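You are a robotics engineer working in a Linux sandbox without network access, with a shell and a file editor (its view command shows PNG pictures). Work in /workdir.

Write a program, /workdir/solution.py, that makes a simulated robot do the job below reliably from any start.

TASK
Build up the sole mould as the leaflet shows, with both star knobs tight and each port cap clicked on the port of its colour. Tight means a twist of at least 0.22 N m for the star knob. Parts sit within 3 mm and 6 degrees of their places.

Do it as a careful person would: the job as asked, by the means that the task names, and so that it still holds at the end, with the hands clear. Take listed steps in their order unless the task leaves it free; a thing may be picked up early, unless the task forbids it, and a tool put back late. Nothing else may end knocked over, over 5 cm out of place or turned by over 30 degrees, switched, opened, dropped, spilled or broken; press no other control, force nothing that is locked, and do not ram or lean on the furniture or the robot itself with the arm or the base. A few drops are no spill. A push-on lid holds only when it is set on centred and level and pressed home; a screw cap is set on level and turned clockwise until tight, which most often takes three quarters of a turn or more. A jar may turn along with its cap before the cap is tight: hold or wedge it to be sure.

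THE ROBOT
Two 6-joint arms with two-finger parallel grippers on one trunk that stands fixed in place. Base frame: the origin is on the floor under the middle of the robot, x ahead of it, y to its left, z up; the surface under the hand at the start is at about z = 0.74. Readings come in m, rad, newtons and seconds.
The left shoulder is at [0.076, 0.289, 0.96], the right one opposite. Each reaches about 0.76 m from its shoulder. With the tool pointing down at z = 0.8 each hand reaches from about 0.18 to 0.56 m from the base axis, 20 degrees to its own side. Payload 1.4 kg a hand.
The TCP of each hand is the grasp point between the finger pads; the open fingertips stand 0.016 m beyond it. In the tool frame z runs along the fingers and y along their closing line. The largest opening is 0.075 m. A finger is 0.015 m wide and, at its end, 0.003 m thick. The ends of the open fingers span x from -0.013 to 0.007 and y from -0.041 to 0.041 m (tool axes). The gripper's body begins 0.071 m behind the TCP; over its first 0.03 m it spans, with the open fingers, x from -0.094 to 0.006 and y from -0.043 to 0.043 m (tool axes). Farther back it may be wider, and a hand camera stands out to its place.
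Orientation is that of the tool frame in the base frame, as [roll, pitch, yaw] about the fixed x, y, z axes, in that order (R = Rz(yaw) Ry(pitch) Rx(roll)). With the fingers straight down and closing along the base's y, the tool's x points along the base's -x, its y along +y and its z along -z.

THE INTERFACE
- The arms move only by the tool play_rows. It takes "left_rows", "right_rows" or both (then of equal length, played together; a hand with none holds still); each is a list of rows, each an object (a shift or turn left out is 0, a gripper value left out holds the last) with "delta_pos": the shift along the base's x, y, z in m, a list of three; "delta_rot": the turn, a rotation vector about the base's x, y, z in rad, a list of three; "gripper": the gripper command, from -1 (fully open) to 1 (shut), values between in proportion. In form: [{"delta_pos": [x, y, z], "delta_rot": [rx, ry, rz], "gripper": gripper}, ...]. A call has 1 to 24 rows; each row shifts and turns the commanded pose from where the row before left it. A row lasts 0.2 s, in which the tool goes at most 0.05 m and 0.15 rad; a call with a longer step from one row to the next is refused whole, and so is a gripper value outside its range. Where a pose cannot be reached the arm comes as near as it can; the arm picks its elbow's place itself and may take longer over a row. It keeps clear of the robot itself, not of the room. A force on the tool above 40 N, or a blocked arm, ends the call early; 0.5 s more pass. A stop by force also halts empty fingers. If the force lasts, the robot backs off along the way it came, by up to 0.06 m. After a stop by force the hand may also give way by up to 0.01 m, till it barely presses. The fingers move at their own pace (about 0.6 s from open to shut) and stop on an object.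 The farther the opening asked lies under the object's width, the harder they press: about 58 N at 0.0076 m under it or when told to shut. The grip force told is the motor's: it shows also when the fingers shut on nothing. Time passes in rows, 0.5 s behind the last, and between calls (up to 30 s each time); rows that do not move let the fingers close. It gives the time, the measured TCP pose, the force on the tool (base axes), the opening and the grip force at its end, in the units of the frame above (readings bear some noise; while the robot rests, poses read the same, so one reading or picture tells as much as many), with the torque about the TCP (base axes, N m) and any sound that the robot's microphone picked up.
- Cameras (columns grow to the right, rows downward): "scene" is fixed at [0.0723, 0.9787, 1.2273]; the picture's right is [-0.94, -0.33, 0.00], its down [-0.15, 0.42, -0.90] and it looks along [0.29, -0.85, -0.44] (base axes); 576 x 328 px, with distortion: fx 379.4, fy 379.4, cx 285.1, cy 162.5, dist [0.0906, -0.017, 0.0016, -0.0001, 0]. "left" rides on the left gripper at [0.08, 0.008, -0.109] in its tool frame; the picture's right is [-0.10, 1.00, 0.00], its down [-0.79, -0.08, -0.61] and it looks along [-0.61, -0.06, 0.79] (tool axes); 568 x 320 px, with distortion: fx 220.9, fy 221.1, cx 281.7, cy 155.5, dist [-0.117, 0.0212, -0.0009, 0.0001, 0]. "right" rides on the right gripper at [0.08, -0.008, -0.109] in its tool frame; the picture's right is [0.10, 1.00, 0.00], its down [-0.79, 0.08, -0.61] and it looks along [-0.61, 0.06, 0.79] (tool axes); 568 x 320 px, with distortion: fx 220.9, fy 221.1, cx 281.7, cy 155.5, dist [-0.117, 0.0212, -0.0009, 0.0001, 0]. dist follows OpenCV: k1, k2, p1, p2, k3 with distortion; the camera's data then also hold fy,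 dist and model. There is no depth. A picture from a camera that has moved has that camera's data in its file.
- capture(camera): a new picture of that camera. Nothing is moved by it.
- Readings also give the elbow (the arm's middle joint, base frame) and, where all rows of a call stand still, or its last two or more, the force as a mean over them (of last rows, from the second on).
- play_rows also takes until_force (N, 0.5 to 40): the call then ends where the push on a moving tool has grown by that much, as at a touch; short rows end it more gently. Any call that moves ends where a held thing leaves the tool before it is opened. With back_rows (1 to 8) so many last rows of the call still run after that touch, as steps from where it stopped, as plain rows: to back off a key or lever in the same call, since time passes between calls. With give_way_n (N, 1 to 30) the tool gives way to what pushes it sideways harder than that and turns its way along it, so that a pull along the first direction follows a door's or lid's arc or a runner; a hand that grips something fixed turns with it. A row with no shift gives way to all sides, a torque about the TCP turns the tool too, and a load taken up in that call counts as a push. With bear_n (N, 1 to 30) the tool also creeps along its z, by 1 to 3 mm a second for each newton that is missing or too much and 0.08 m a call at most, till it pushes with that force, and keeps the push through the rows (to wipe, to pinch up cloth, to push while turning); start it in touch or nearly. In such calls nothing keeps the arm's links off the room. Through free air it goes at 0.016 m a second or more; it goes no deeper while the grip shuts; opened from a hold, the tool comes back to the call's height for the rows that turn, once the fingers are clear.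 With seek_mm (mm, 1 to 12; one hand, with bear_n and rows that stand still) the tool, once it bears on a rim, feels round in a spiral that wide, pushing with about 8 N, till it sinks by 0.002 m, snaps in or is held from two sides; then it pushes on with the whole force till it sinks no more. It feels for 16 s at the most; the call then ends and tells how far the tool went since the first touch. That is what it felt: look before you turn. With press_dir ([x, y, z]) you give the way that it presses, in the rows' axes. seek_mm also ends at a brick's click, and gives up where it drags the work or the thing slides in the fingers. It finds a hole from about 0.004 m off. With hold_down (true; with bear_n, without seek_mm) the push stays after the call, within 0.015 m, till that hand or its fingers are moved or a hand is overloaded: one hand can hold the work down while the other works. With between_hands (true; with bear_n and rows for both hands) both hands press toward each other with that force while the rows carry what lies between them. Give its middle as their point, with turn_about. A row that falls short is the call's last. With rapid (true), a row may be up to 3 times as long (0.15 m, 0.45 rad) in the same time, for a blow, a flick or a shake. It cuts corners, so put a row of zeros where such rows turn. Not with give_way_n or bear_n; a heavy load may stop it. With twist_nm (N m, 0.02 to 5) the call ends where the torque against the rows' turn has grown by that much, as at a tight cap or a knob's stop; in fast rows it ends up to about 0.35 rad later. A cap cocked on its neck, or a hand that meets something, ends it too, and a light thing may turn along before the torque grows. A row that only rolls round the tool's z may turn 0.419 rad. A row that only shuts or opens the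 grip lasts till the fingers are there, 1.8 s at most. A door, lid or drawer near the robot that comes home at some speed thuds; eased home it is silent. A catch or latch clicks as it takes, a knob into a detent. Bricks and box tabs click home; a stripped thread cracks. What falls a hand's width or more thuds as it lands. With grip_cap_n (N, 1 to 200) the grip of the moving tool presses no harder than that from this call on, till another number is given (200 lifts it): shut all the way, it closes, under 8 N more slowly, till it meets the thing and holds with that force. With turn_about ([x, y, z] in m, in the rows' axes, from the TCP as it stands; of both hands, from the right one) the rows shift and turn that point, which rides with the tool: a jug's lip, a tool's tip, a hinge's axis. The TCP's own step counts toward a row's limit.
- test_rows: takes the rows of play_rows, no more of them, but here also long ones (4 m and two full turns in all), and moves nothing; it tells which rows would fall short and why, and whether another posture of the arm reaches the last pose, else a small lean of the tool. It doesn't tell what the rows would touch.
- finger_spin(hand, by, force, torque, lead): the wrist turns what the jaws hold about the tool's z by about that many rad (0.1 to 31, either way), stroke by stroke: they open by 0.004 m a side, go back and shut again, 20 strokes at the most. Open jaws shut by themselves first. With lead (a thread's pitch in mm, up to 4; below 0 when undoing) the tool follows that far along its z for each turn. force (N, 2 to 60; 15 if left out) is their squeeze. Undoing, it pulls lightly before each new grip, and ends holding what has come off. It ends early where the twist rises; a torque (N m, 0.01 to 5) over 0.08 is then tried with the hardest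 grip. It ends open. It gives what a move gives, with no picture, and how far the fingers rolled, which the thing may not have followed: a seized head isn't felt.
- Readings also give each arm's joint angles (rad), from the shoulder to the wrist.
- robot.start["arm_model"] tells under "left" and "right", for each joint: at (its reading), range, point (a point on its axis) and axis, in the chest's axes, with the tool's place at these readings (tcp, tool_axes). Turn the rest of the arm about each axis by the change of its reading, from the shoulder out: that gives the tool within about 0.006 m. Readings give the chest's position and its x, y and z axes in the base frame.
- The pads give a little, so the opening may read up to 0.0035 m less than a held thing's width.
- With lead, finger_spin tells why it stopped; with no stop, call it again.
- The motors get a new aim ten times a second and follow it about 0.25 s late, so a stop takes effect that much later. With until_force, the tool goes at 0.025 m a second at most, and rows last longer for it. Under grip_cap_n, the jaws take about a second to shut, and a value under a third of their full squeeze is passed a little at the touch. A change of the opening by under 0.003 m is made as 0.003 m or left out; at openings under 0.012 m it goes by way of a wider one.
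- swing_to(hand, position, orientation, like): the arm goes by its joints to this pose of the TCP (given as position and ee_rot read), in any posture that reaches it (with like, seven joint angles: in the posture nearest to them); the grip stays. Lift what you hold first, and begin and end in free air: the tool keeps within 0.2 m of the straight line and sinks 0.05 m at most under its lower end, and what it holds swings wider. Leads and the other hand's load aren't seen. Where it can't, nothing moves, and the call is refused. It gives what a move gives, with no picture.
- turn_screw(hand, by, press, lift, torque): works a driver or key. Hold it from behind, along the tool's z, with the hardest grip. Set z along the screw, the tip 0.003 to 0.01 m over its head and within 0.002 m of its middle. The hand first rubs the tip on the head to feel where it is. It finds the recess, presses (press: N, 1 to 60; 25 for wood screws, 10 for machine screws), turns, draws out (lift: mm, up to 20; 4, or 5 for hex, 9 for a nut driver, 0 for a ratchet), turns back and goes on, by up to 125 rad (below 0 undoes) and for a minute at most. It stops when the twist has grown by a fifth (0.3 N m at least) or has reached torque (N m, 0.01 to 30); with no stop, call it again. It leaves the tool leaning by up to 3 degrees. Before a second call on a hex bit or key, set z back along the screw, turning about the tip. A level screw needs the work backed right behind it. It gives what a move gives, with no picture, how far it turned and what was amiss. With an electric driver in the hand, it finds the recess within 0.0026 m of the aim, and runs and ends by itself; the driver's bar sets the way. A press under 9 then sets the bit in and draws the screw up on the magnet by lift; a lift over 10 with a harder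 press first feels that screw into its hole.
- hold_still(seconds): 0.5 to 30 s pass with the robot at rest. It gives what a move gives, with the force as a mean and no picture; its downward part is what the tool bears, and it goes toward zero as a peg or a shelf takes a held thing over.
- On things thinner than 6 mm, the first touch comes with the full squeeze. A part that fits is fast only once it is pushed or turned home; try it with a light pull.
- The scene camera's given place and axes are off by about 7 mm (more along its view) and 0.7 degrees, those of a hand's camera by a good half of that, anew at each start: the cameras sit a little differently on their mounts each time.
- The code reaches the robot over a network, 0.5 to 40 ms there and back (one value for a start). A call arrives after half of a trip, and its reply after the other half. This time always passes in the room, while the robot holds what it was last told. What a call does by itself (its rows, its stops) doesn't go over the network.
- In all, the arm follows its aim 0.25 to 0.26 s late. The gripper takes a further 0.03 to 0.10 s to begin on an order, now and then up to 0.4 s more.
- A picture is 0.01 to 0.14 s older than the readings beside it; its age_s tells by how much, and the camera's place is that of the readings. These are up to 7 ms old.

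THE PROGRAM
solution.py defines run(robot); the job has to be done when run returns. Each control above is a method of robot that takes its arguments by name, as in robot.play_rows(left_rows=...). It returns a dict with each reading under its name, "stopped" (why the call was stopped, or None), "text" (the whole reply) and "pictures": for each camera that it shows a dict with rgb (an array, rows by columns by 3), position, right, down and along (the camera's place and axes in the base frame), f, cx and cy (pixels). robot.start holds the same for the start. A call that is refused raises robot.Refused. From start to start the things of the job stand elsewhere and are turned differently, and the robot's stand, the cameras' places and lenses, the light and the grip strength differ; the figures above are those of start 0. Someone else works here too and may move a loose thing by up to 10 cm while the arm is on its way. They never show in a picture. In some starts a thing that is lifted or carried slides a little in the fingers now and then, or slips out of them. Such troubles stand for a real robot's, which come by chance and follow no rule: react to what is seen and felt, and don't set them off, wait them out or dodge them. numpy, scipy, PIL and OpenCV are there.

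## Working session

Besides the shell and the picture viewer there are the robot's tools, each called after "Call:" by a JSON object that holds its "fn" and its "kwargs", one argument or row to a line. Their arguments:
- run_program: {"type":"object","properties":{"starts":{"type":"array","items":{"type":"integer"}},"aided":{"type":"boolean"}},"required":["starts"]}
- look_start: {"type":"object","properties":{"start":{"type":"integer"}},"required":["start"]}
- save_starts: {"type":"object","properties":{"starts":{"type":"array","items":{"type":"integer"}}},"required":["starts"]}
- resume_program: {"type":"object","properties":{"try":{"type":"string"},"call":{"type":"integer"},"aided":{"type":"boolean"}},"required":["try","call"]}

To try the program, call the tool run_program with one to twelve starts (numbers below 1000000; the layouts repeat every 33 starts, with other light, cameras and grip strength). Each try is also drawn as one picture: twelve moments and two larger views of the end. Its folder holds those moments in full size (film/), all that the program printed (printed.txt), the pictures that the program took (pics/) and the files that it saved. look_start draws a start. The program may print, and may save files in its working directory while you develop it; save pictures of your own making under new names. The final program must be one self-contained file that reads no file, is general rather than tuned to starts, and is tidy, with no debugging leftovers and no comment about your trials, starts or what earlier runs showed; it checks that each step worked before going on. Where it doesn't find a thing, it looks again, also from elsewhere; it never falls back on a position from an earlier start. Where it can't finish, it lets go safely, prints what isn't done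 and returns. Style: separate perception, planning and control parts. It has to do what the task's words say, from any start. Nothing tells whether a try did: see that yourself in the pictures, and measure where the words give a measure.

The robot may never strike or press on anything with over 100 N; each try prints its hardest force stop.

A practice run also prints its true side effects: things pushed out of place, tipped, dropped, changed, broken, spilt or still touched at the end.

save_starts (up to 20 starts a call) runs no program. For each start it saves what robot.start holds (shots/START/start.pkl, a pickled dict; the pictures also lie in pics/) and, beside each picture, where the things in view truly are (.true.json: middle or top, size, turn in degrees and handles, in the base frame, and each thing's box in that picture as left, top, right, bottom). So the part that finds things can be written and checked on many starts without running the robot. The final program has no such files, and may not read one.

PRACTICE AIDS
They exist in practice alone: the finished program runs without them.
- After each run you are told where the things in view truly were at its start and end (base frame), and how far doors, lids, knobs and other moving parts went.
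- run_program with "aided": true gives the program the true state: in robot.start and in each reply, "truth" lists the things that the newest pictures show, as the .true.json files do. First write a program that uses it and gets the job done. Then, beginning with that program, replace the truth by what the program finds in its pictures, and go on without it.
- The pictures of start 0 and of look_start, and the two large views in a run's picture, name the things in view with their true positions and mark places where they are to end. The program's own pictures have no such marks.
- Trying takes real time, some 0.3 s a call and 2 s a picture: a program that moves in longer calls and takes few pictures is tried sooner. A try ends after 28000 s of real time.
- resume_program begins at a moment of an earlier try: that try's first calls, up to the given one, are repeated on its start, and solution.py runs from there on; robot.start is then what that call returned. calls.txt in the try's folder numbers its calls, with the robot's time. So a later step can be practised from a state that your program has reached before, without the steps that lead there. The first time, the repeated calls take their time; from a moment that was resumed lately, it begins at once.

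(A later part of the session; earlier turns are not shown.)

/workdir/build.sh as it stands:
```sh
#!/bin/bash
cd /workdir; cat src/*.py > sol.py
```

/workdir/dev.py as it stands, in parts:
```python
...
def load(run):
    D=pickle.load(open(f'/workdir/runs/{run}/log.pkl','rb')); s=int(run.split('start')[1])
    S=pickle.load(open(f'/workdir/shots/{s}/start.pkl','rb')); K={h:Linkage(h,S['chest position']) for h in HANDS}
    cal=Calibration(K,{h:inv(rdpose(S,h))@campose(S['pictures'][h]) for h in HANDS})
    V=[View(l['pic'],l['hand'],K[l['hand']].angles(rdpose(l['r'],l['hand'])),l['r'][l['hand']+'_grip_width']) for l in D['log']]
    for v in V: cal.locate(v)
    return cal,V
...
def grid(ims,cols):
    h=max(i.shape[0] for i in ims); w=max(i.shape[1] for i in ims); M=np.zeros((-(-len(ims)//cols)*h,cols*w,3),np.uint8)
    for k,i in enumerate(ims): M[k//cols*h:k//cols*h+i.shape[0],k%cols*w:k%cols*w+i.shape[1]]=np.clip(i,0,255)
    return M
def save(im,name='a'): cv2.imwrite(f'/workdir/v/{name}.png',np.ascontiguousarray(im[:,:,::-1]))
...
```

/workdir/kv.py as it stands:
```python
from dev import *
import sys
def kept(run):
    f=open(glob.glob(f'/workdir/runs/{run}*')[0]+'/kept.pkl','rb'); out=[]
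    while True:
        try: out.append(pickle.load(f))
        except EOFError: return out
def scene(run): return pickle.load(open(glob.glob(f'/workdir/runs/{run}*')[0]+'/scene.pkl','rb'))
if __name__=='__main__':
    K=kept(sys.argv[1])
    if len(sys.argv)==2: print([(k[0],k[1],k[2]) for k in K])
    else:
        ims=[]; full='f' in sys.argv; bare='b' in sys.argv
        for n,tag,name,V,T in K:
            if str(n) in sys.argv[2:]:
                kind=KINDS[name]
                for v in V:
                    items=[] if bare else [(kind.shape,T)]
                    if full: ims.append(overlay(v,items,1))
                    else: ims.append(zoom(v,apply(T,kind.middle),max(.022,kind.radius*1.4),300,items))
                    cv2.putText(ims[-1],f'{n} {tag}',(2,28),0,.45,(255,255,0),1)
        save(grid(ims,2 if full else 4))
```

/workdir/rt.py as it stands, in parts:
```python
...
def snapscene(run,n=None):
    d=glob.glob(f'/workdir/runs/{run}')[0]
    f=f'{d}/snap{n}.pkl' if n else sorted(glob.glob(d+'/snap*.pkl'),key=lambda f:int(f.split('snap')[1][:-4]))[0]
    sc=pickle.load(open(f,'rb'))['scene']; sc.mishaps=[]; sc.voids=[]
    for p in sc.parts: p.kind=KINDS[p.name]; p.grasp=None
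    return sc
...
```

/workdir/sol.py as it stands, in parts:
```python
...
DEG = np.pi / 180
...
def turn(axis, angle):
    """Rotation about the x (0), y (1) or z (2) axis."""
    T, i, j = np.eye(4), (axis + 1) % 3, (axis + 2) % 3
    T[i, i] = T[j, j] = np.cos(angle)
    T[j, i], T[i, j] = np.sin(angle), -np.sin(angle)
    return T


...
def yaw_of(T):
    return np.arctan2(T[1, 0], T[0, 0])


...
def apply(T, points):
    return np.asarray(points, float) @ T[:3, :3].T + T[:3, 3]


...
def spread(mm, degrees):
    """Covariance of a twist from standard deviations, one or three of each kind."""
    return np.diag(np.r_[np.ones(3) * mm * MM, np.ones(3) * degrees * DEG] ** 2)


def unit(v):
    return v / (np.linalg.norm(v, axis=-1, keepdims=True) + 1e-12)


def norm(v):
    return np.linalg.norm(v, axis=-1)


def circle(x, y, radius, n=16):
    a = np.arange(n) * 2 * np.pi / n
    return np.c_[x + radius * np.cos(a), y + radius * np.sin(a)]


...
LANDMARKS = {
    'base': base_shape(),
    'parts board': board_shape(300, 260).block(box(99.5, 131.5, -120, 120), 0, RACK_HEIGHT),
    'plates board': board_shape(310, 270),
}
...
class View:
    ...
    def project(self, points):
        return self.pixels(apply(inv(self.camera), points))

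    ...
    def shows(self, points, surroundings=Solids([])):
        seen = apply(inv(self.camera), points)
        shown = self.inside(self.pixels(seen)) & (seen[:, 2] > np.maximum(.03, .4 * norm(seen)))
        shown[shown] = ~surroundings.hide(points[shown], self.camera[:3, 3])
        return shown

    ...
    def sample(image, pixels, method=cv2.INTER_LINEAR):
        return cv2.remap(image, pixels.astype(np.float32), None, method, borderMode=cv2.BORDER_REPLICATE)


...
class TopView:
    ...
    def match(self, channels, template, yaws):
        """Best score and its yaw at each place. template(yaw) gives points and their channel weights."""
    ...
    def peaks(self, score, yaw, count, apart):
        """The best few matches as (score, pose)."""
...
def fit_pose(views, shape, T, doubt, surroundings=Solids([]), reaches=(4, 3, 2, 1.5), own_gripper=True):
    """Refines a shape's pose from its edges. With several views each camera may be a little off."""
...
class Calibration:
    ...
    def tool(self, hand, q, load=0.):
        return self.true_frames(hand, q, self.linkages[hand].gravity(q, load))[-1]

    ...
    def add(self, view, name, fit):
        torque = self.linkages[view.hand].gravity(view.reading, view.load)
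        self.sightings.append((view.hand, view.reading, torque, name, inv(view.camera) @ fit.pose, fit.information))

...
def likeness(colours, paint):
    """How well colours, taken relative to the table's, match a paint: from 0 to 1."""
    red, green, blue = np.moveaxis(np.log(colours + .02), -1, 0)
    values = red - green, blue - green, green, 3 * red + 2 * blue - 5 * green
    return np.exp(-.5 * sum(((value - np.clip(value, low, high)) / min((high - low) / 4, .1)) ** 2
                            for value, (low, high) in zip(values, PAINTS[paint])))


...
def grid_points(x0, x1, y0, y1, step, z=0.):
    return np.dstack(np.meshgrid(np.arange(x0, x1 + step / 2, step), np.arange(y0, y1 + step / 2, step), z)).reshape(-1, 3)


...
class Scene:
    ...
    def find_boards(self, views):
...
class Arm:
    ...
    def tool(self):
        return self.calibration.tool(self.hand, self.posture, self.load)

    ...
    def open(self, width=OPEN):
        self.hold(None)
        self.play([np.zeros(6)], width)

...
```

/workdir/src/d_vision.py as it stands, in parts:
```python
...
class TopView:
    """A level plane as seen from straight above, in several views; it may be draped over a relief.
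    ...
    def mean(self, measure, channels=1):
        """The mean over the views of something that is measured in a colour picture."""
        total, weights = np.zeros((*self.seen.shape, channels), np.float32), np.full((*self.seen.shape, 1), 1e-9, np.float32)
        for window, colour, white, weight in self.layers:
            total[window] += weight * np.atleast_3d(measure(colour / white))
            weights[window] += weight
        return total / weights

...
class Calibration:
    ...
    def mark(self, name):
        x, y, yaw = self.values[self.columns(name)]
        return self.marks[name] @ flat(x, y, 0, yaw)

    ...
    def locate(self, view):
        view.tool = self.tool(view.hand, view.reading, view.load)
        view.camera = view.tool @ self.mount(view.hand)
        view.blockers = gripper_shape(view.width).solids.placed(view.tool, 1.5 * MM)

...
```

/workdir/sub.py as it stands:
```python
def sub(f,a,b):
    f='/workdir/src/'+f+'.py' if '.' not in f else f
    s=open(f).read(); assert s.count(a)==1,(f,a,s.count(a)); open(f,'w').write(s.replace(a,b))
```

View /workdir/v/a.png

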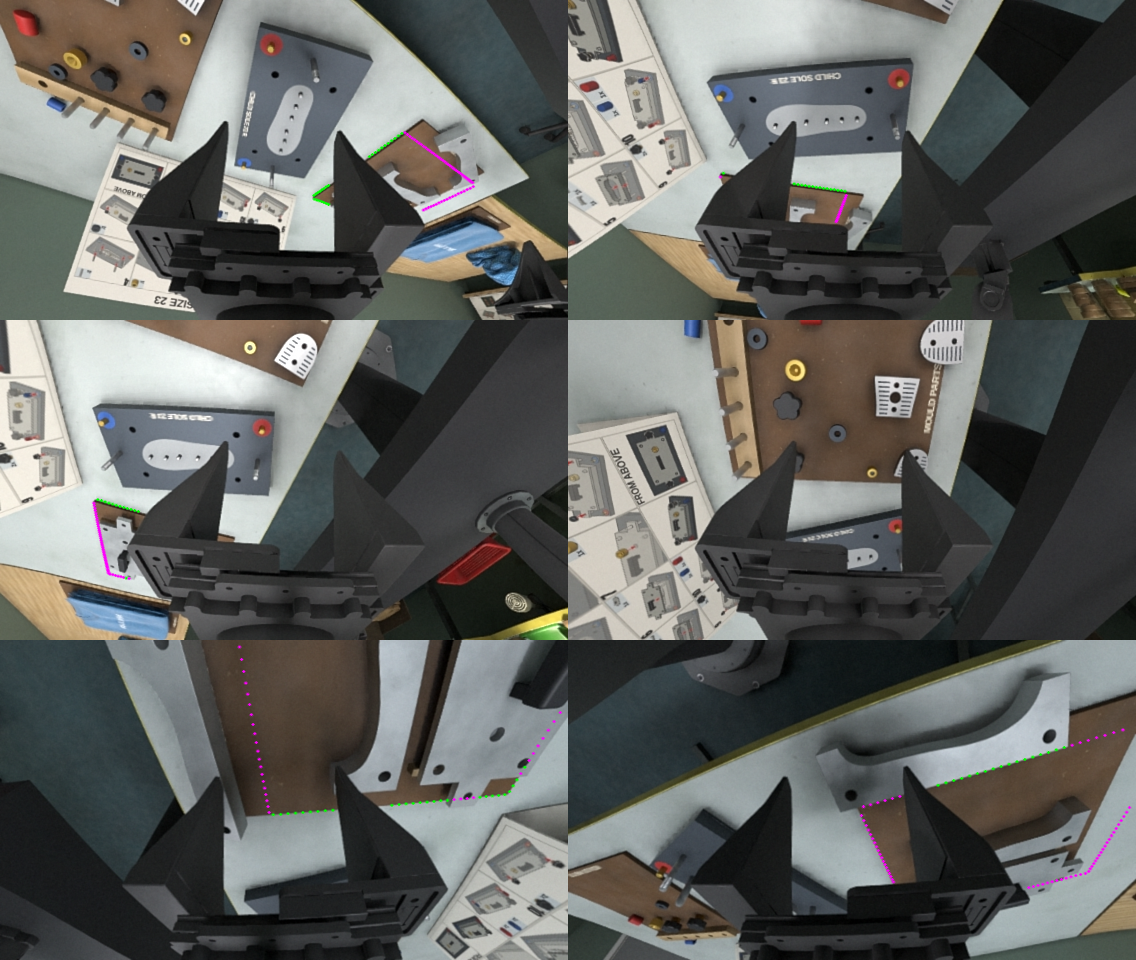

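```bash
cd /workdir; cat > z2.py <<'E'
from kv import *
for r in sorted(glob.glob('runs/0[23]*')):
    try: sc=scene(r[5:])
    except Exception as e: continue
    m=sc.calibration.marks
    if 'plates board' in m: print(r[5:],*[f"{n[:5]} {(sc.calibration.mark(n)[:2,3]*1e3).round()} {yaw_of(sc.calibration.mark(n))/DEG:.0f}" for n in ('parts board','plates board')])
E
python z2.py | awk '{k=$1; sub(/.*start/,"",k); print k, $0}' | sort -n | cut -d' ' -f2- | awk '{s=$1; sub(/.*start/,"",s); y=$NF; if(s!=ps || (y-py)>5 || (py-y)>5) print; ps=s; py=y}'; cat y14.py; cat src/d_vision.py | sed -n 255,351p
```

```text
020_start0 parts [ 398. -144.] 1 plate [383. 436.] 0
020_start1 parts [505. -50.] 0 plate [484. 572.] -90
032_start1 parts [ 453. -201.] 0 plate [400. 422.] 77
031_start2 parts [ 408. -204.] 0 plate [351. 464.] 85
020_start3 parts [441. -56.] -1 plate [377. 551.] 89
020_start4 parts [350.  -1.] -0 plate [350. 604.] -0
031_start6 parts [498. -96.] 1 plate [459. 530.] -86
026_start7 parts [ 395. -149.] -0 plate [339. 478.] -84
029_start7 parts [ 397. -149.] -0 plate [392. 465.] 7
026_start8 parts [ 455. -157.] -1 plate [398. 503.] -88
026_start9 parts [448. -14.] 2 plate [377. 580.] -90
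026_start10 parts [ 396. -146.] -0 plate [394. 501.] -5
026_start11 parts [397. -99.] 0 plate [323. 517.] -85
026_start12 parts [452. -48.] 0 plate [394. 625.] 80
026_start13 parts [ 399. -101.] -0 plate [337. 443.] -91
026_start14 parts [ 388. -105.] -3 plate [388. 492.] -89
031_start15 parts [ 454. -198.] 1 plate [400. 424.] 77
029_start16 parts [ 340. -203.] 2 plate [342. 400.] 1
031_start17 parts [ 487. -157.] -1 plate [487. 443.] 87
029_start19 parts [ 451. -199.] -0 plate [440. 405.] 81
029_start20 parts [ 496. -157.] 0 plate [478. 470.] 87
031_start20 parts [ 496. -158.] -0 plate [429. 473.] -93
032_start21 parts [447. -47.] 1 plate [381. 553.] 84
032_start22 parts [ 450. -142.] 0 plate [474. 498.] -90
031_start23 parts [ 408. -204.] 0 plate [351. 464.] 85
032_start24 parts [444.   2.] -0 plate [432. 619.] 87
031_start25 parts [ 492. -203.] -1 plate [475. 406.] 86
031_start26 parts [450. -97.] 1 plate [400. 545.] -91
032_start27 parts [ 445. -201.] -1 plate [394. 382.] -84
032_start28 parts [450. -48.] 0 plate [406. 611.] -82
031_start29 parts [ 341. -142.] 1 plate [323. 475.] 2
032_start30 parts [ 484. -111.] 0 plate [491. 446.] 88
031_start31 parts [495.  -5.] -1 plate [488. 616.] 86
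from kv import *
from rt import snapscene
import os
for d in sorted(glob.glob('runs/029*')+glob.glob('runs/031*')):
    run=os.path.basename(d); V=pickle.load(open(d+'/kept.pkl','rb'))[3]; sc=snapscene(run); sc.locate(V)
    old={}
    for p in sc.parts:
        if p.name in('vent','sprue'): old[p.name]=p.spot; p.pose=None
        elif p.pose is None: p.hand='left'
    sc.search(V); s=''
    for p in sc.parts:
        if p.name in old: s+=f" {p.name} {None if p.pose is None else 'new' if old[p.name] is None else round(norm(p.spot-old[p.name])*1e3,1)} "+str([f'{f.share:.2f}/{f.paint:.2f}' for k,f in sc.debug if k==p.name and f.share*f.paint>.1])
    print(run,s,flush=True)
            slack = [-noise @ (b + H @ step) for noise, H, b in parts]
            T = T @ from_twist(step)
    hits = [m.hits(T @ from_twist(s)) for m, s in zip(matches, slack)]
    return Fit(T, information, sum(h.sum() for h in hits), sum(len(h) for h in hits))


class Calibration:
    """Where the arms and their cameras truly are, found from pictures of the landmarks.

    Per arm it estimates six joint offsets, the arm's mounting, the camera's mounting and the
    joints' sag per torque; per landmark its place on the table.
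    """
    ARM_DOUBT = np.r_[[.05] * 6, [.012] * 3, [.025] * 3, [.004] * 3, [.008] * 3, 1e-5, .002, .003, .008, .008, 1e-5]
    MARK_DOUBT = np.array([.015, .015, .05])
    MARKS = ('base', 'parts board', 'plates board')

    def __init__(self, linkages, mounts):
        self.linkages, self.mounts = linkages, mounts
        self.doubt = np.r_[self.ARM_DOUBT, self.ARM_DOUBT, np.tile(self.MARK_DOUBT, len(self.MARKS))]
        self.values = np.zeros(len(self.doubt))
        self.covariance = np.diag(self.doubt ** 2)
        self.prior = self.values, np.diag(self.doubt ** -2)
        self.marks, self.sightings = {}, []

    def columns(self, name):
        first = 24 * HANDS.index(name) if name in HANDS else 48 + 3 * self.MARKS.index(name)
        return slice(first, first + (24 if name in HANDS else 3))

    def mark(self, name):
        x, y, yaw = self.values[self.columns(name)]
        return self.marks[name] @ flat(x, y, 0, yaw)

    def mount(self, hand):
        """The camera's pose in the tool frame."""
        return self.mounts[hand] @ from_twist(self.values[self.columns(hand)][12:18])

    def stand(self, hand):
        origin = shift(*self.linkages[hand].origin)
        return origin @ from_twist(self.values[self.columns(hand)][6:12]) @ inv(origin)

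    def true_frames(self, hand, q, torque):
        x, stand = self.values[self.columns(hand)], self.stand(hand)
        return [stand @ F for F in self.linkages[hand].frames(q + x[:6] + x[18:] * torque)]

    def tool(self, hand, q, load=0.):
        return self.true_frames(hand, q, self.linkages[hand].gravity(q, load))[-1]

    def angles(self, hand, T, load=None):
        """The joint readings at which the tool truly has pose T. With no load given, the sag is left out."""
        linkage, x = self.linkages[hand], self.values[self.columns(hand)]
        q = linkage.angles(inv(self.stand(hand)) @ T) - x[:6]
        return q if load is None else q - x[18:] * linkage.gravity(q, load)

    def locate(self, view):
        view.tool = self.tool(view.hand, view.reading, view.load)
        view.camera = view.tool @ self.mount(view.hand)
        view.blockers = gripper_shape(view.width).solids.placed(view.tool, 1.5 * MM)

    def predict(self, hand, q, torque, name):
        """A landmark's pose in the camera frame, its slope by the estimates, and its noise."""
        J, own = np.zeros((6, len(self.values))), self.columns(hand)
        if name == 'fingers':
            J[:, own][:, 12:18] = -adjoint(self.mount(hand))
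            return inv(self.mount(hand)), J, spread(.1, .05)
        linkage, frames, mark = self.linkages[hand], self.true_frames(hand, q, torque), self.mark(name)
        camera, joints = frames[-1] @ self.mount(hand), linkage.twists(frames)
        J[:, own] = -adjoint(inv(mark)) @ np.c_[joints, adjoint(shift(*linkage.origin)), adjoint(camera), joints * torque]
        J[:, self.columns(name)] = np.eye(6)[:, [0, 1, 5]]
        A = adjoint(inv(mark) @ frames[-1])
        return inv(camera) @ mark, J, A @ PICTURE_NOISE @ A.T

    def doubt_of(self, view, name):
        """The covariance of a landmark's pose as this view should show it."""
        _, J, noise = self.predict(view.hand, view.reading, self.linkages[view.hand].gravity(view.reading, view.load), name)
        return J @ self.covariance @ J.T + noise

    def add(self, view, name, fit):
        torque = self.linkages[view.hand].gravity(view.reading, view.load)
        self.sightings.append((view.hand, view.reading, torque, name, inv(view.camera) @ fit.pose, fit.information))

    def solve(self, rounds=2, robust=True):
        for _ in range(rounds):
            H = self.prior[1]
            b = H @ (self.values - self.prior[0])
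            for hand, q, torque, name, seen, information in self.sightings:
                expected, J, noise = self.predict(hand, q, torque, name)
                miss = to_twist(inv(seen) @ expected)
                W = np.linalg.solve(np.eye(6) + information @ noise, information)
                W = W / (1 + robust * (miss @ W @ miss) / 20)
                H, b = H + J.T @ W @ J, b + J.T @ W @ miss
            self.covariance = np.linalg.inv(H)
            self.values = self.values - self.covariance @ b

    def carry_on(self, drift):
        """Folds all sightings into the prior, and lets the estimates drift by that share of their first doubt."""
        self.covariance = self.covariance + np.diag((drift * self.doubt) ** 2)
        self.prior, self.sightings = (self.values, np.linalg.inv(self.covariance)), []
```

```bash
cd /workdir; cat > z3.py <<'E'
from kv import *
from rt import snapscene
ims=[]
for run in sys.argv[1:]:
    V=pickle.load(open(f'runs/{run}/kept.pkl','rb'))[3]; sc=snapscene(run); sc.locate(V)
    top=TopView(V,(.14,.78,.2,.84),TABLE+.008,.002)
    im=np.clip(top.mean(lambda c:c,3)*190,0,255).astype(np.uint8).copy()
    T=sc.calibration.mark('plates board'); c=apply(T,LANDMARKS['plates board'].corners[0])
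    for p in c: cv2.circle(im,tuple(np.int32((p[:2]-(.14,.2))/.002)),2,(255,0,255),-1)
    im=im[::-1].copy(); cv2.putText(im,run,(2,12),0,.45,(255,255,0),1); ims.append(im)
save(grid(ims,4))
E
python z3.py 032_start0 032_start22 032_start1 032_start27 032_start28 032_start30 032_start29 032_start24; sed -n 1,110p src/d_vision.py | grep -n "class TopView" ; grep -n "class TopView" -A62 src/d_vision.py
```

```text
180:class TopView:
181-    """A level plane as seen from straight above, in several views; it may be draped over a relief.
182-
183-    Colours are relative to the table's.
184-    """
185-
186-    def __init__(self, views, region, z, step, relief=None):
187-        x0, x1, y0, y1 = region
188-        self.corner, self.step = np.array([x0, y0, z]), step
189-        self.points = np.dstack(np.meshgrid(np.arange(x0, x1, step), np.arange(y0, y1, step), z))
190-        if relief:
191-            self.points[..., 2] = np.maximum(z, relief.at(self.points) + 6 * MM)
192-        looks = [(np.uint8(colour), np.float32(quality)) for colour, quality in (v.look_at(self.points) for v in views)]
193-        best = np.max([quality for _, quality in looks], 0)
194-        self.seen, self.layers = best > 0, []
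195-        for view, (colour, quality) in zip(views, looks):
196-            weight = cv2.erode(quality * (quality > .25 * best), np.ones((3, 3)))
197-            x, y, width, height = cv2.boundingRect(np.uint8(weight > 0))
198-            if min(width, height) > 4:
199-                window = np.s_[y:y + height, x:x + width]
200-                self.layers.append((window, colour[window].copy(), np.float32(view.white), weight[window][..., None].copy()))
201-
202-    def mean(self, measure, channels=1):
203-        """The mean over the views of something that is measured in a colour picture."""
204-        total, weights = np.zeros((*self.seen.shape, channels), np.float32), np.full((*self.seen.shape, 1), 1e-9, np.float32)
205-        for window, colour, white, weight in self.layers:
206-            total[window] += weight * np.atleast_3d(measure(colour / white))
207-            weights[window] += weight
208-        return total / weights
209-
210-    def match(self, channels, template, yaws):
211-        """Best score and its yaw at each place. template(yaw) gives points and their channel weights."""
212-        best, best_yaw = np.full(self.seen.shape, -np.inf), np.zeros(self.seen.shape)
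213-        for yaw in yaws:
214-            points, weights = template(yaw)
215-            cells = np.round(points[:, :2] / self.step).astype(int)
216-            half = abs(cells).max(0)
217-            kernel = np.zeros((2 * half[1] + 1, 2 * half[0] + 1, weights.shape[1]), np.float32)
218-            np.add.at(kernel, tuple((cells + half).T[::-1]), weights)
219-            score = sum(cv2.filter2D(np.float32(channels[..., k]), -1, kernel[..., k], borderType=cv2.BORDER_CONSTANT)
220-                        for k in range(weights.shape[1]))
221-            best_yaw[score > best], best = yaw, np.maximum(best, score)
222-        return best, best_yaw
223-
224-    def peaks(self, score, yaw, count, apart):
225-        """The best few matches as (score, pose)."""
226-        found, score = [], score.copy()
227-        for _ in range(count):
228-            cell = np.unravel_index(score.argmax(), score.shape)
229-            found.append((score[cell], flat(*self.points[cell], yaw[cell])))
230-            score[norm(self.points - self.points[cell]) < apart] = -np.inf
231-        return found
232-
233-
234-Fit = namedtuple('Fit', 'pose information hits edges')
235-PICTURE_NOISE = spread(.3, .08)
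236-
237-
238-def fit_pose(views, shape, T, doubt, surroundings=Solids([]), reaches=(4, 3, 2, 1.5), own_gripper=True):
239-    """Refines a shape's pose from its edges. With several views each camera may be a little off."""
240-    start, prior = T, np.linalg.inv(doubt)
241-    slack = [np.zeros(6) for _ in views]
242-    for reach in reaches:
```

View /workdir/v/a.png

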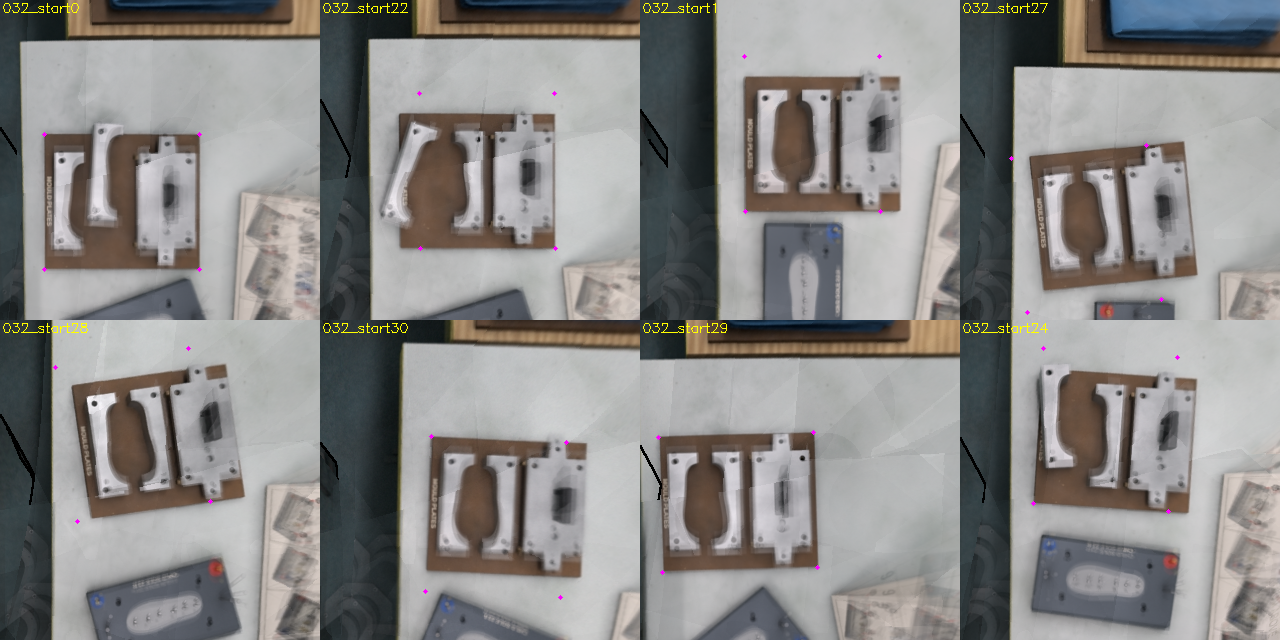

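```bash
cd /workdir; cat > z4.py <<'E'
from kv import *
from rt import snapscene
ims=[]
for run in sys.argv[1:]:
    V=pickle.load(open(f'runs/{run}/kept.pkl','rb'))[3]; sc=snapscene(run); sc.locate(V)
    top = TopView(V, sc.REGION, TABLE + BOARD_HEIGHT * MM, 4 * MM)
    channels = top.mean(lambda c: likeness(c, 'wood')[..., None] * (c[..., :1] > (0, .75)), 2)
    ims.append((channels[::-1,:,:1].repeat(3,2)*255))
    name='plates board'
    x, y, _ = LANDMARKS[name].corners[0].max(0); print(x,y)
    points = grid_points(-x - .014, x + .014, -y - .014, y + .014, top.step)
    inside = (abs(points[:, :2]) < (x, y)).all(1)
    weights = np.c_[np.where(inside, 1, -2), 0*inside]
    channels[top.points[...,1]<.2]=0
    for ys in (np.arange(-20,20,2),np.arange(70,110,2)):
        score, yaw = top.match(channels, lambda a: (apply(turn(2, a), points), weights), ys * DEG)
        s,T=top.peaks(score, yaw, 1, .1)[0]; print(run,round(s),T[:2,3]*1e3,yaw_of(T)/DEG)
save(grid(ims,8))
E
python z4.py 032_start0 032_start22 032_start1 032_start27 032_start28 032_start30 032_start29 032_start24
```

```text
0.155 0.135
032_start0 2446 [384. 436.] 0.0
032_start0 2358 [316. 420.] 90.0
0.155 0.135
032_start22 2450 [456. 476.] 0.0
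032_start22 2440 [412. 492.] 90.0
0.155 0.135
032_start1 2250 [440. 552.] 0.0
032_start1 2312 [464. 548.] 90.0
0.155 0.135
032_start27 2305 [448. 408.] 6.0
032_start27 2335 [396. 408.] 100.0
0.155 0.135
032_start28 2244 [452. 596.] 8.0
032_start28 2300 [416. 580.] 98.0
0.155 0.135
032_start30 2237 [512. 464.] -2.0
032_start30 2243 [468. 452.] 90.0
0.155 0.135
032_start29 2310 [336. 476.] 2.0
032_start29 2262 [276. 460.] 94.0
0.155 0.135
032_start24 2267 [452. 596.] -4.0
032_start24 2303 [404. 592.] 88.0
```

View /workdir/v/a.png

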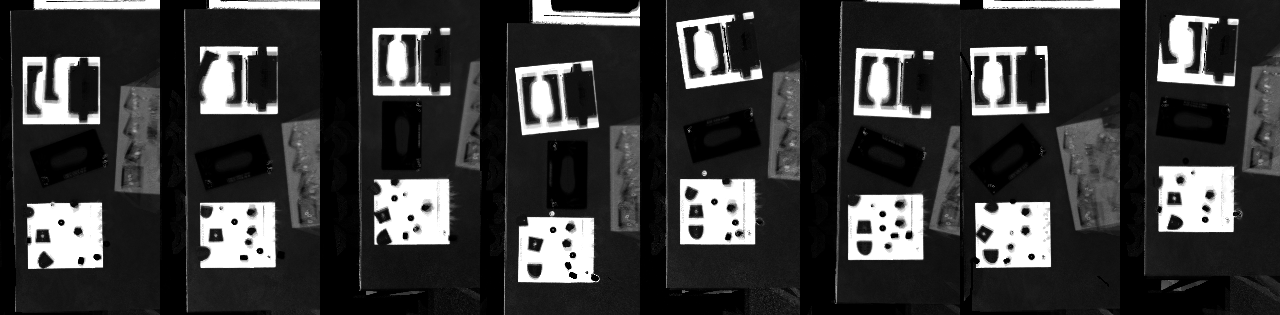

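```bash
cd /workdir; cp -r src src_old5; python - <<'E'
from sub import sub
sub('e_scene',"""channels = top.mean(lambda c: likeness(c, 'wood')[..., None] * (c[..., :1] > (0, .75)), 2)""",
"""channels = top.mean(lambda c: (likeness(c, 'wood')[..., None] > .7) * (c[..., :1] > (0, .75)), 2)""")
sub('e_scene',"""points = grid_points(-x - .014, x + .014, -y - .014, y + .014, top.step)""","""points = grid_points(-x - .026, x + .026, -y - .026, y + .026, top.step)""")
E
./build.sh; cat > z5.py <<'E'
from kv import *
from rt import snapscene
import os
seen=set()
for d in sorted(glob.glob('runs/0[23]*'))[::-1]:
    run=os.path.basename(d); s=run.split('start')[1]
    if s in seen: continue
    try: k=pickle.load(open(d+'/kept.pkl','rb')); V=k[3]; assert k[1]=='survey'; sc=snapscene(run)
    except Exception: continue
    seen.add(s); sc.locate(V); old={n:sc.calibration.mark(n) for n in ('parts board','plates board')}
    sc.calibration.values[51:]=0; sc.find_boards(V); o=run
    for n in old:
        T=sc.calibration.mark(n); f=fit_pose(V,LANDMARKS[n],T,spread(.5,.1),reaches=(2,1.5))
        o+=f' | {(T[:2,3]*1e3).round()} {yaw_of(T)/DEG:.0f} {f.hits/f.edges:.2f} d{norm(T[:2,3]-old[n][:2,3])*1e3:.0f}'
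    print(o,flush=True)
E
time python z5.py
```

```text
032_start6 | [497. -97.] 0 0.84 d0 | [503. 513.] 4 0.81 d48
032_start30 | [ 481. -111.] 0 0.91 d0 | [513. 466.] -2 0.85 d29
032_start29 | [ 350. -142.] 1 0.90 d0 | [337. 476.] 2 0.94 d0
032_start28 | [449. -49.] -0 0.91 d0 | [457. 598.] 8 0.87 d52
032_start27 | [ 443. -202.] -1 0.83 d0 | [447. 408.] 6 0.90 d60
032_start24 | [443.   1.] -0 0.86 d0 | [450. 598.] -4 0.89 d28
032_start22 | [ 449. -142.] 0 0.89 d0 | [455. 477.] 0 0.82 d28
032_start21 | [447. -47.] 0 0.86 d0 | [436. 568.] -6 0.93 d57
032_start17 | [ 486. -157.] -1 0.93 d0 | [510. 463.] -4 0.85 d29
032_start15 | [ 453. -200.] 1 0.93 d0 | [446. 390.] -13 0.90 d57
032_start1 | [506. -50.] 0 0.84 d0 | [505. 552.] 0 0.83 d29
032_start0 | [ 398. -145.] 1 0.86 d0 | [384. 436.] 0 0.91 d0
031_start9 | [447. -15.] 2 0.89 d0 | [448. 600.] -0 0.88 d74
031_start31 | [495.  -5.] -1 0.89 d0 | [506. 594.] -4 0.79 d28
031_start26 | [449. -97.] 1 0.93 d0 | [451. 523.] -1 0.88 d55
031_start25 | [ 491. -205.] -1 0.81 d0 | [497. 424.] -4 0.80 d29
031_start23 | [ 408. -204.] 0 0.89 d0 | [401. 439.] -6 0.92 d56
031_start20 | [ 495. -158.] -0 0.85 d0 | [496. 449.] -3 0.80 d71
031_start2 | [ 399. -149.] -0 0.88 d0 | [393. 464.] 10 0.90 d56
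031_start19 | [ 450. -199.] -0 0.84 d0 | [464. 422.] -9 0.90 d61
029_start8 | [ 454. -158.] -1 0.89 d0 | [458. 484.] 2 0.86 d63
029_start7 | [ 396. -149.] -0 0.89 d0 | [392. 464.] 6 0.93 d0
029_start16 | [ 340. -202.] 2 0.93 d0 | [342. 400.] 1 0.93 d0
029_start13 | [ 398. -104.] -1 0.90 d0 | [399. 462.] 5 0.92 d63
029_start12 | [451. -49.] 0 0.88 d0 | [449. 595.] -10 0.97 d64
029_start11 | [396. -99.] 0 0.92 d0 | [385. 501.] 4 0.95 d63
029_start10 | [ 396. -147.] -0 0.90 d0 | [396. 500.] -6 0.92 d0
026_start14 | [ 386. -106.] -3 0.87 d0 | [410. 511.] 0 0.87 d29
021_start4 | [347.   3.] 0 0.88 d0 | [342. 609.] 0 0.77 d0
021_start3 | [441. -56.] -1 0.86 d0 | [441. 574.] -6 0.92 d68
real	1m32.162s
user	1m50.393s
sys	0m0.387s
```

```bash
cd /workdir; cat rt.py | head -30; python kv.py 032_start17 382 386 394 462
```

```text
"""offline routes: rt.py LAYOUT… (from the true places) """
from kv import *
from u2 import TN
def az(T): return f"t{np.arctan2(-T[2,0],-T[2,2])/DEG:.0f}"
def snapscene(run,n=None):
    d=glob.glob(f'/workdir/runs/{run}')[0]
    f=f'{d}/snap{n}.pkl' if n else sorted(glob.glob(d+'/snap*.pkl'),key=lambda f:int(f.split('snap')[1][:-4]))[0]
    sc=pickle.load(open(f,'rb'))['scene']; sc.mishaps=[]; sc.voids=[]
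    for p in sc.parts: p.kind=KINDS[p.name]; p.grasp=None
    return sc
def truescene(s):
    sc=snapscene('029_start7'); cal=sc.calibration; cal.values=cal.values*0; tr=[]
    for t in truth(s):
        if not any(u['name']==t['name'] and norm(np.subtract(u['centre'],t['centre']))<.008 for u in tr): tr.append(t)
    b=[t for t in tr if t['name']=='mould base'][0]; cal.marks['base']=flat(*b['centre'][:2],.762,b['yaw']*DEG)
    pins=sorted([t['centre'] for t in tr if t['name']=='guide pin'],key=lambda c:c[1]); d=np.subtract(pins[-1],pins[0]); yaw=np.arctan2(d[1],d[0])-np.pi/2
    cal.marks['parts board']=flat(*np.mean(pins,0)[:2],.748,yaw)@shift(-.115,-.037)
    pl=[t for t in tr if t['name']=='core plate'][0]; cal.marks['plates board']=flat(*pl['centre'][:2],.748,(pl['yaw']+90)*DEG)@shift(-.085,0)
    sc.parts=[Part(st.kind) for st in STEPS]; sc.leaflet=None
    for t in tr:
        if t['name'] in TN:
            p=[p for p in sc.parts if p.name==TN[t['name']] and p.pose is None][0]; k=p.kind
            pitch=min(k.rests,key=lambda a:abs(a-t['tilt']*DEG))
            p.lay(k.resting(*t['centre'][:2],max(t["foot_top_z"][0],.748*(pitch==0 and t["tilt"]>4)),t['yaw']*DEG,pitch))
    return sc
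def choose(sc,step):
    parts=[p for p in sc.parts if p.name==step.kind and p.seat is None]
    seats=sorted([s for s in STEPS if s.kind==step.kind][-len(parts):],key=lambda s:(sc.base@s.seat)[1,3])
    parts.sort(key=lambda p:0 if p.spot is None else p.spot[1])
    return next(p for p,o in zip(parts,seats) if o is step)
```

View /workdir/v/a.png

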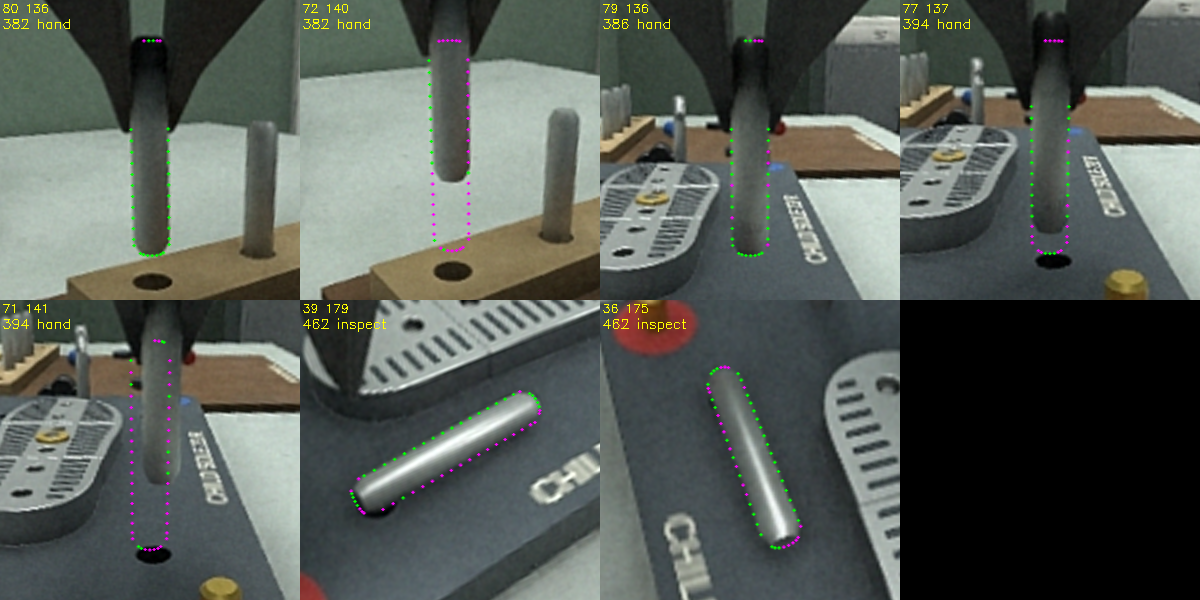

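```bash
cd /workdir; cat hs.py y3.py; grep -h "in hand" runs/03[12]*/log.txt | grep -c SLID
```

```text
# builds a set of in-hand sequences with truth:  hs.py RUNS...
from kv import *
seqs=[]
for d in sorted(sum([glob.glob(f'runs/{r}*') for r in sys.argv[2:]],[])):
    run=d[5:]
    f=open(d+'/kept.pkl','rb'); K=[]
    while True:
        try: k=pickle.load(f)
        except EOFError: break
        if k[1] in('hand','truth','before'): K.append(k)
    cur=None
    for a,b in zip(K,K[1:]+[None]):
        if a[1]=='before': cur=[]; seqs.append((run,a[2],cur))
        if a[1]=='hand' and b and b[1]=='truth' and cur is not None: cur.append(dict(n=a[0],view=a[3][0],T=a[4],**b[4]))
seqs=[s for s in seqs if s[2]]
pickle.dump(seqs,open(sys.argv[1],'wb')); print(len(seqs),sum(len(s[2]) for s in seqs))
for run,name,S in seqs:
    kind=KINDS[name]; out=[]; bad=False
    for r in S:
        e=r['view'].tool[:3,:3].T@(r['centre']-apply(r['T'],kind.middle))*1e3; dt=r['t']['tilt']-lean_of(r['T'])/DEG
        bad|=(norm(e)>3.2 and r is not S[0]) or norm(e)>5 or abs(dt)>2.6; out.append(f"{r['n']}:{e[0]:.0f},{e[1]:.0f},{e[2]:.0f}/{dt:.0f}")
    if bad: print(run[4:],name,*out[:9])
from kv import *
S=pickle.load(open(sys.argv[1],'rb')); sc=Scene(None,[]); t=time.time(); n=0
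for run,name,R in S:
    if len(sys.argv)>2 and name not in sys.argv[2:]: continue
    p=Part(name); kind=p.kind; p.grasp=Grasp(*R[0]['g0']); out=[]; bad=False; p.down=-R[0]['view'].tool[2,:3]
    for k,r in enumerate(R):
        v=r['view']; mm,dg=r['doubt'] or ((.5,.3,.5),(.5,1,1)); n+=1
        st,sl=sc.in_hand([v],p,spread(np.array(mm),np.array(dg))); tag=''
        if sl:
            tag='?'
            if k+1<len(R) and not kind.mass: st,sl=sc.in_hand([v,R[k+1]['view']],p,spread(np.array(mm),np.array(dg)))
            if sl: tag='!'+str(show(difference(sl.pose@p.grasp.contact,p.grasp.held@p.grasp.contact))[[0,2,4]].round().astype(int))+f'{st.share:.1f}>{sl.share:.1f} '
        f=sl or st; p.grasp=p.grasp._replace(tool=inv(f.pose)); T=v.tool@f.pose; p.down=-v.tool[2,:3]
        e=v.tool[:3,:3].T@(r['centre']-apply(T,kind.middle))*1e3; dt=r['t']['tilt']-lean_of(T)/DEG
        bad|=(norm(e)>4 and k>0) or norm(e)>5 or abs(dt)>3.6 or '!' in tag; out.append(f"{r['n']}{tag}:{e[0]:.0f},{e[1]:.0f},{e[2]:.0f}/{dt:.0f}")
    if bad: print(run[4:],name,*out[:6])
print((time.time()-t)/n)
32
```

```bash
cd /workdir; cat > z6.py <<'E'
from kv import *
import os
def brk(view,T):
    eye = apply(inv(T), view.camera[:3, 3])
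    margin = 6 + 5 * min(3, abs(eye[2] - 29 * MM) / norm(eye[:2])); zs=np.arange(margin, 58 - margin, .5)
    axis = apply(T, np.outer(zs, (0, 0, MM)))
    across = unit(np.cross(T[:3, 2], view.camera[:3, 3] - axis))[:, None] * np.linspace(-1.5, 1.5, 5)[:, None] * MM
    colours = np.log(view.sample(view.rgb, view.project(axis[:, None] + across)).mean(1) + 12)
    shown = view.shows(axis, view.blockers); v=norm(colours[4:] - colours[:-4]) * shown[4:] * shown[:-4]
    k=v.argmax(); return v[k],zs[k+2],apply(inv(view.tool),axis[k+2])*1e3,np.exp(colours[k]).mean()-12,np.exp(colours[k+4]).mean()-12
S=[]
for d in sorted(glob.glob('runs/03[12]*')):
    K=[k for k in kept(d[5:]) if k[1] in('hand','truth') and k[2]=='pin']
    for a,b in zip(K,K[1:]):
        if a[1]=='hand' and b[1]=='truth':
            v=a[3][0]; T=v.tool@inv(b[4]['g0'][0]); r=brk(v,T)
            e=T[:3,2]@(b[4]['centre']-apply(T,KINDS['pin'].middle))*1e3
            if r[0]>.33: print(d[5:],a[0],len(a[3]),'step %.2f at z %.0f'%r[:2],r[2],'%.0f>%.0f'%r[3:],'axial err %.1f'%e, 'after %.1f'%(T[:3,2]@(b[4]['centre']-apply(a[4],KINDS['pin'].middle))*1e3))
E
python z6.py
```

```text
031_start17 368 2 step 0.39 at z 38 [-2.3 -0.   8.2] 40>29 axial err 2.9 after 3.9
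031_start17 372 1 step 0.38 at z 36 [0.3 0.1 9.8] 44>33 axial err 0.1 after 0.3
031_start17 375 1 step 0.42 at z 37 [-0.3  0.1  9.3] 45>33 axial err -0.5 after -0.4
031_start17 578 1 step 0.34 at z 38 [-2.7  0.   0.4] 38>29 axial err -0.3 after 0.0
031_start17 581 1 step 0.42 at z 38 [-2.2  0.2  0.5] 55>41 axial err -0.0 after -0.0
031_start17 585 1 step 0.42 at z 38 [-2.2  0.2  0.5] 45>33 axial err -0.3 after -0.3
031_start19 396 2 step 0.39 at z 26 [ 4.7 -0.   9.3] 59>45 axial err 7.9 after 8.3
031_start19 620 1 step 0.33 at z 37 [-1.8  0.   0.6] 41>32 axial err -0.9 after -0.7
031_start19 625 1 step 0.35 at z 34 [0.2 0.1 3.1] 47>36 axial err -0.2 after 0.1
031_start2 611 1 step 0.40 at z 39 [-3.4  0.1 -0.8] 40>29 axial err 0.9 after 0.8
031_start2 618 2 step 0.42 at z 39 [-3.7  0.1 -1.3] 37>26 axial err 11.3 after 10.7
031_start2 661 1 step 0.38 at z 39 [-4.1  0.  -2. ] 29>21 axial err -0.9 after -0.9
031_start20 390 1 step 0.62 at z 38 [-3.4  0.   0.5] 41>25 axial err -1.4 after -1.0
031_start20 394 1 step 0.50 at z 38 [-3.   0.2  0.7] 40>27 axial err 0.1 after 0.2
031_start20 397 1 step 0.47 at z 38 [-3.4  0.2  0.5] 42>30 axial err 0.4 after 0.4
031_start20 436 1 step 0.36 at z 39 [-2.7  0.   8.6] 38>29 axial err -0.2 after -0.2
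031_start20 441 1 step 0.50 at z 38 [-2.2  0.   8.8] 44>30 axial err -0.2 after -0.2
031_start20 445 1 step 0.54 at z 38 [-2.1  0.   8.7] 43>28 axial err 0.1 after 0.1
031_start20 487 1 step 0.35 at z 39 [-2.8 -0.  -1.3] 54>42 axial err 0.2 after 0.0
031_start23 611 1 step 0.40 at z 39 [-3.4  0.1 -0.8] 40>29 axial err 0.9 after 0.8
031_start23 618 2 step 0.42 at z 39 [-3.7  0.1 -1.3] 37>26 axial err 11.3 after 10.7
031_start23 661 1 step 0.38 at z 39 [-4.1  0.  -2. ] 29>21 axial err -0.9 after -0.9
031_start25 436 1 step 0.37 at z 39 [-1.4  0.1 -0.5] 60>46 axial err -0.9 after -0.8
031_start25 443 2 step 0.40 at z 39 [-1.7  0.1 -0.8] 56>42 axial err 10.4 after 10.4
031_start25 488 1 step 0.39 at z 37 [-1.7 -0.  -0.2] 49>36 axial err -1.0 after -1.0
031_start25 492 1 step 0.36 at z 35 [-1.   0.1  1.2] 40>30 axial err -0.6 after -0.5
031_start26 497 1 step 0.36 at z 45 [-6.6  0.  -4.9] 32>24 axial err 0.6 after 1.1
031_start26 554 2 step 0.47 at z 49 [-5.   0.   3.8] 25>16 axial err 5.3 after 9.1
031_start31 561 2 step 0.45 at z 48 [-0.5  0.   9. ] 41>29 axial err 10.1 after 11.6
031_start31 653 1 step 0.33 at z 38 [-6.4  0.1  6.3] 26>19 axial err -0.2 after -0.3
031_start31 698 1 step 0.39 at z 38 [-2.5 -0.   0.3] 50>37 axial err -0.9 after -0.5
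031_start31 703 1 step 0.41 at z 37 [-1.5 -0.1  1.1] 54>40 axial err 0.4 after 0.8
031_start31 760 2 step 0.44 at z 38 [-2.3 -0.   5.5] 40>28 axial err 5.4 after 5.6
031_start31 764 1 step 0.37 at z 36 [-0.7  0.   7.5] 47>36 axial err 0.0 after 0.2
031_start31 779 1 step 0.36 at z 36 [-0.5  0.   7.8] 43>33 axial err 0.5 after 0.7
031_start31 825 1 step 0.33 at z 38 [-1.3  0.1  6.7] 44>34 axial err 0.9 after 0.9
031_start31 847 1 step 0.34 at z 36 [-0.4  0.1  7.9] 49>38 axial err 0.8 after 0.7
031_start31 857 1 step 0.33 at z 37 [-0.7  0.1  7.5] 47>37 axial err 1.0 after 1.1
031_start31 884 1 step 0.39 at z 37 [-0.6  0.1  7.5] 31>23 axial err 0.9 after 0.6
031_start6 362 1 step 0.39 at z 38 [-3.5 -0.   0.2] 39>29 axial err -1.6 after -1.1
031_start6 367 1 step 0.42 at z 38 [-2.8 -0.   0.2] 46>34 axial err -0.2 after -0.2
031_start6 370 1 step 0.35 at z 49 [-11.   -0.   -7.9] 21>15 axial err -0.5 after -0.5
031_start6 426 2 step 0.41 at z 50 [-14.8  -0.   -5. ] 14>9 axial err 10.3 after 10.3
031_start6 472 1 step 0.35 at z 49 [-3.9  0.  -0.9] 38>29 axial err -0.7 after -0.9
032_start0 529 1 step 0.33 at z 37 [-2.6 -0.   0.4] 40>31 axial err -1.3 after -0.8
032_start0 533 1 step 0.33 at z 36 [-1.3 -0.2  1.5] 46>36 axial err -0.8 after -0.5
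032_start1 452 2 step 0.40 at z 32 [ 1.8 -0.   9.7] 56>42 axial err 6.7 after 6.4
032_start15 452 2 step 0.40 at z 32 [ 1.8 -0.   9.7] 56>42 axial err 6.7 after 6.4
032_start17 382 2 step 0.67 at z 49 [-3.4 -0.  -0. ] 24>12 axial err 13.9 after 15.2
032_start17 386 1 step 0.50 at z 45 [0.7 0.1 3. ] 52>36 axial err 0.8 after 0.8
032_start17 394 2 step 0.42 at z 45 [0.7 0.2 3. ] 52>38 axial err 6.0 after 12.1
032_start21 621 1 step 0.45 at z 37 [-2.9 -0.   0.2] 31>21 axial err -1.8 after -0.6
032_start21 630 2 step 0.58 at z 50 [-10.1   0.   -8. ] 21>12 axial err 6.4 after 7.8
032_start21 634 1 step 0.38 at z 39 [-1.9  0.   0.8] 37>28 axial err 1.4 after 1.3
032_start22 423 1 step 0.40 at z 40 [-3.9  0.  -0.4] 26>18 axial err 0.9 after -0.2
032_start22 427 1 step 0.35 at z 39 [-4.2  0.   0.4] 53>41 axial err -0.2 after -0.3
032_start22 473 1 step 0.45 at z 37 [-3.1 -0.1  6.2] 28>19 axial err -0.1 after -0.3
032_start22 476 1 step 0.47 at z 38 [-3.5 -0.   5.7] 18>11 axial err 0.1 after 0.1
032_start28 423 1 step 0.34 at z 47 [-6.7  0.1 -7.6] 33>25 axial err -0.5 after -0.4
032_start28 607 1 step 0.45 at z 40 [-4.   0.  -1.7] 34>23 axial err -0.3 after 0.0
032_start30 454 2 step 0.42 at z 49 [-2.6  0.1  5.8] 32>23 axial err 8.3 after 8.5
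032_start30 461 2 step 0.50 at z 46 [-0.7 -0.   7.8] 42>29 axial err 6.6 after 10.6
032_start30 514 2 step 0.37 at z 50 [-10.8   0.1  -8.5] 26>35 axial err 6.0 after 12.5
032_start30 558 1 step 0.34 at z 38 [-2.7 -0.   4.7] 31>24 axial err -1.2 after -0.7
032_start30 610 1 step 0.33 at z 37 [-1.6  0.  -0.3] 53>42 axial err -0.4 after -0.3
032_start6 335 1 step 0.37 at z 38 [-3.1  0.   0.8] 42>32 axial err 0.2 after 0.0
032_start6 339 1 step 0.35 at z 38 [-2.7 -0.1  1. ] 43>33 axial err -0.3 after -0.4
032_start6 391 1 step 0.43 at z 39 [-5.7 -0.1  4.1] 33>24 axial err -0.9 after -0.8
032_start6 395 1 step 0.35 at z 39 [-5.6 -0.1  4.1] 29>21 axial err -0.8 after -0.8
032_start6 443 2 step 0.44 at z 49 [-4.2  0.  -1.7] 32>22 axial err 11.2 after 14.0
```

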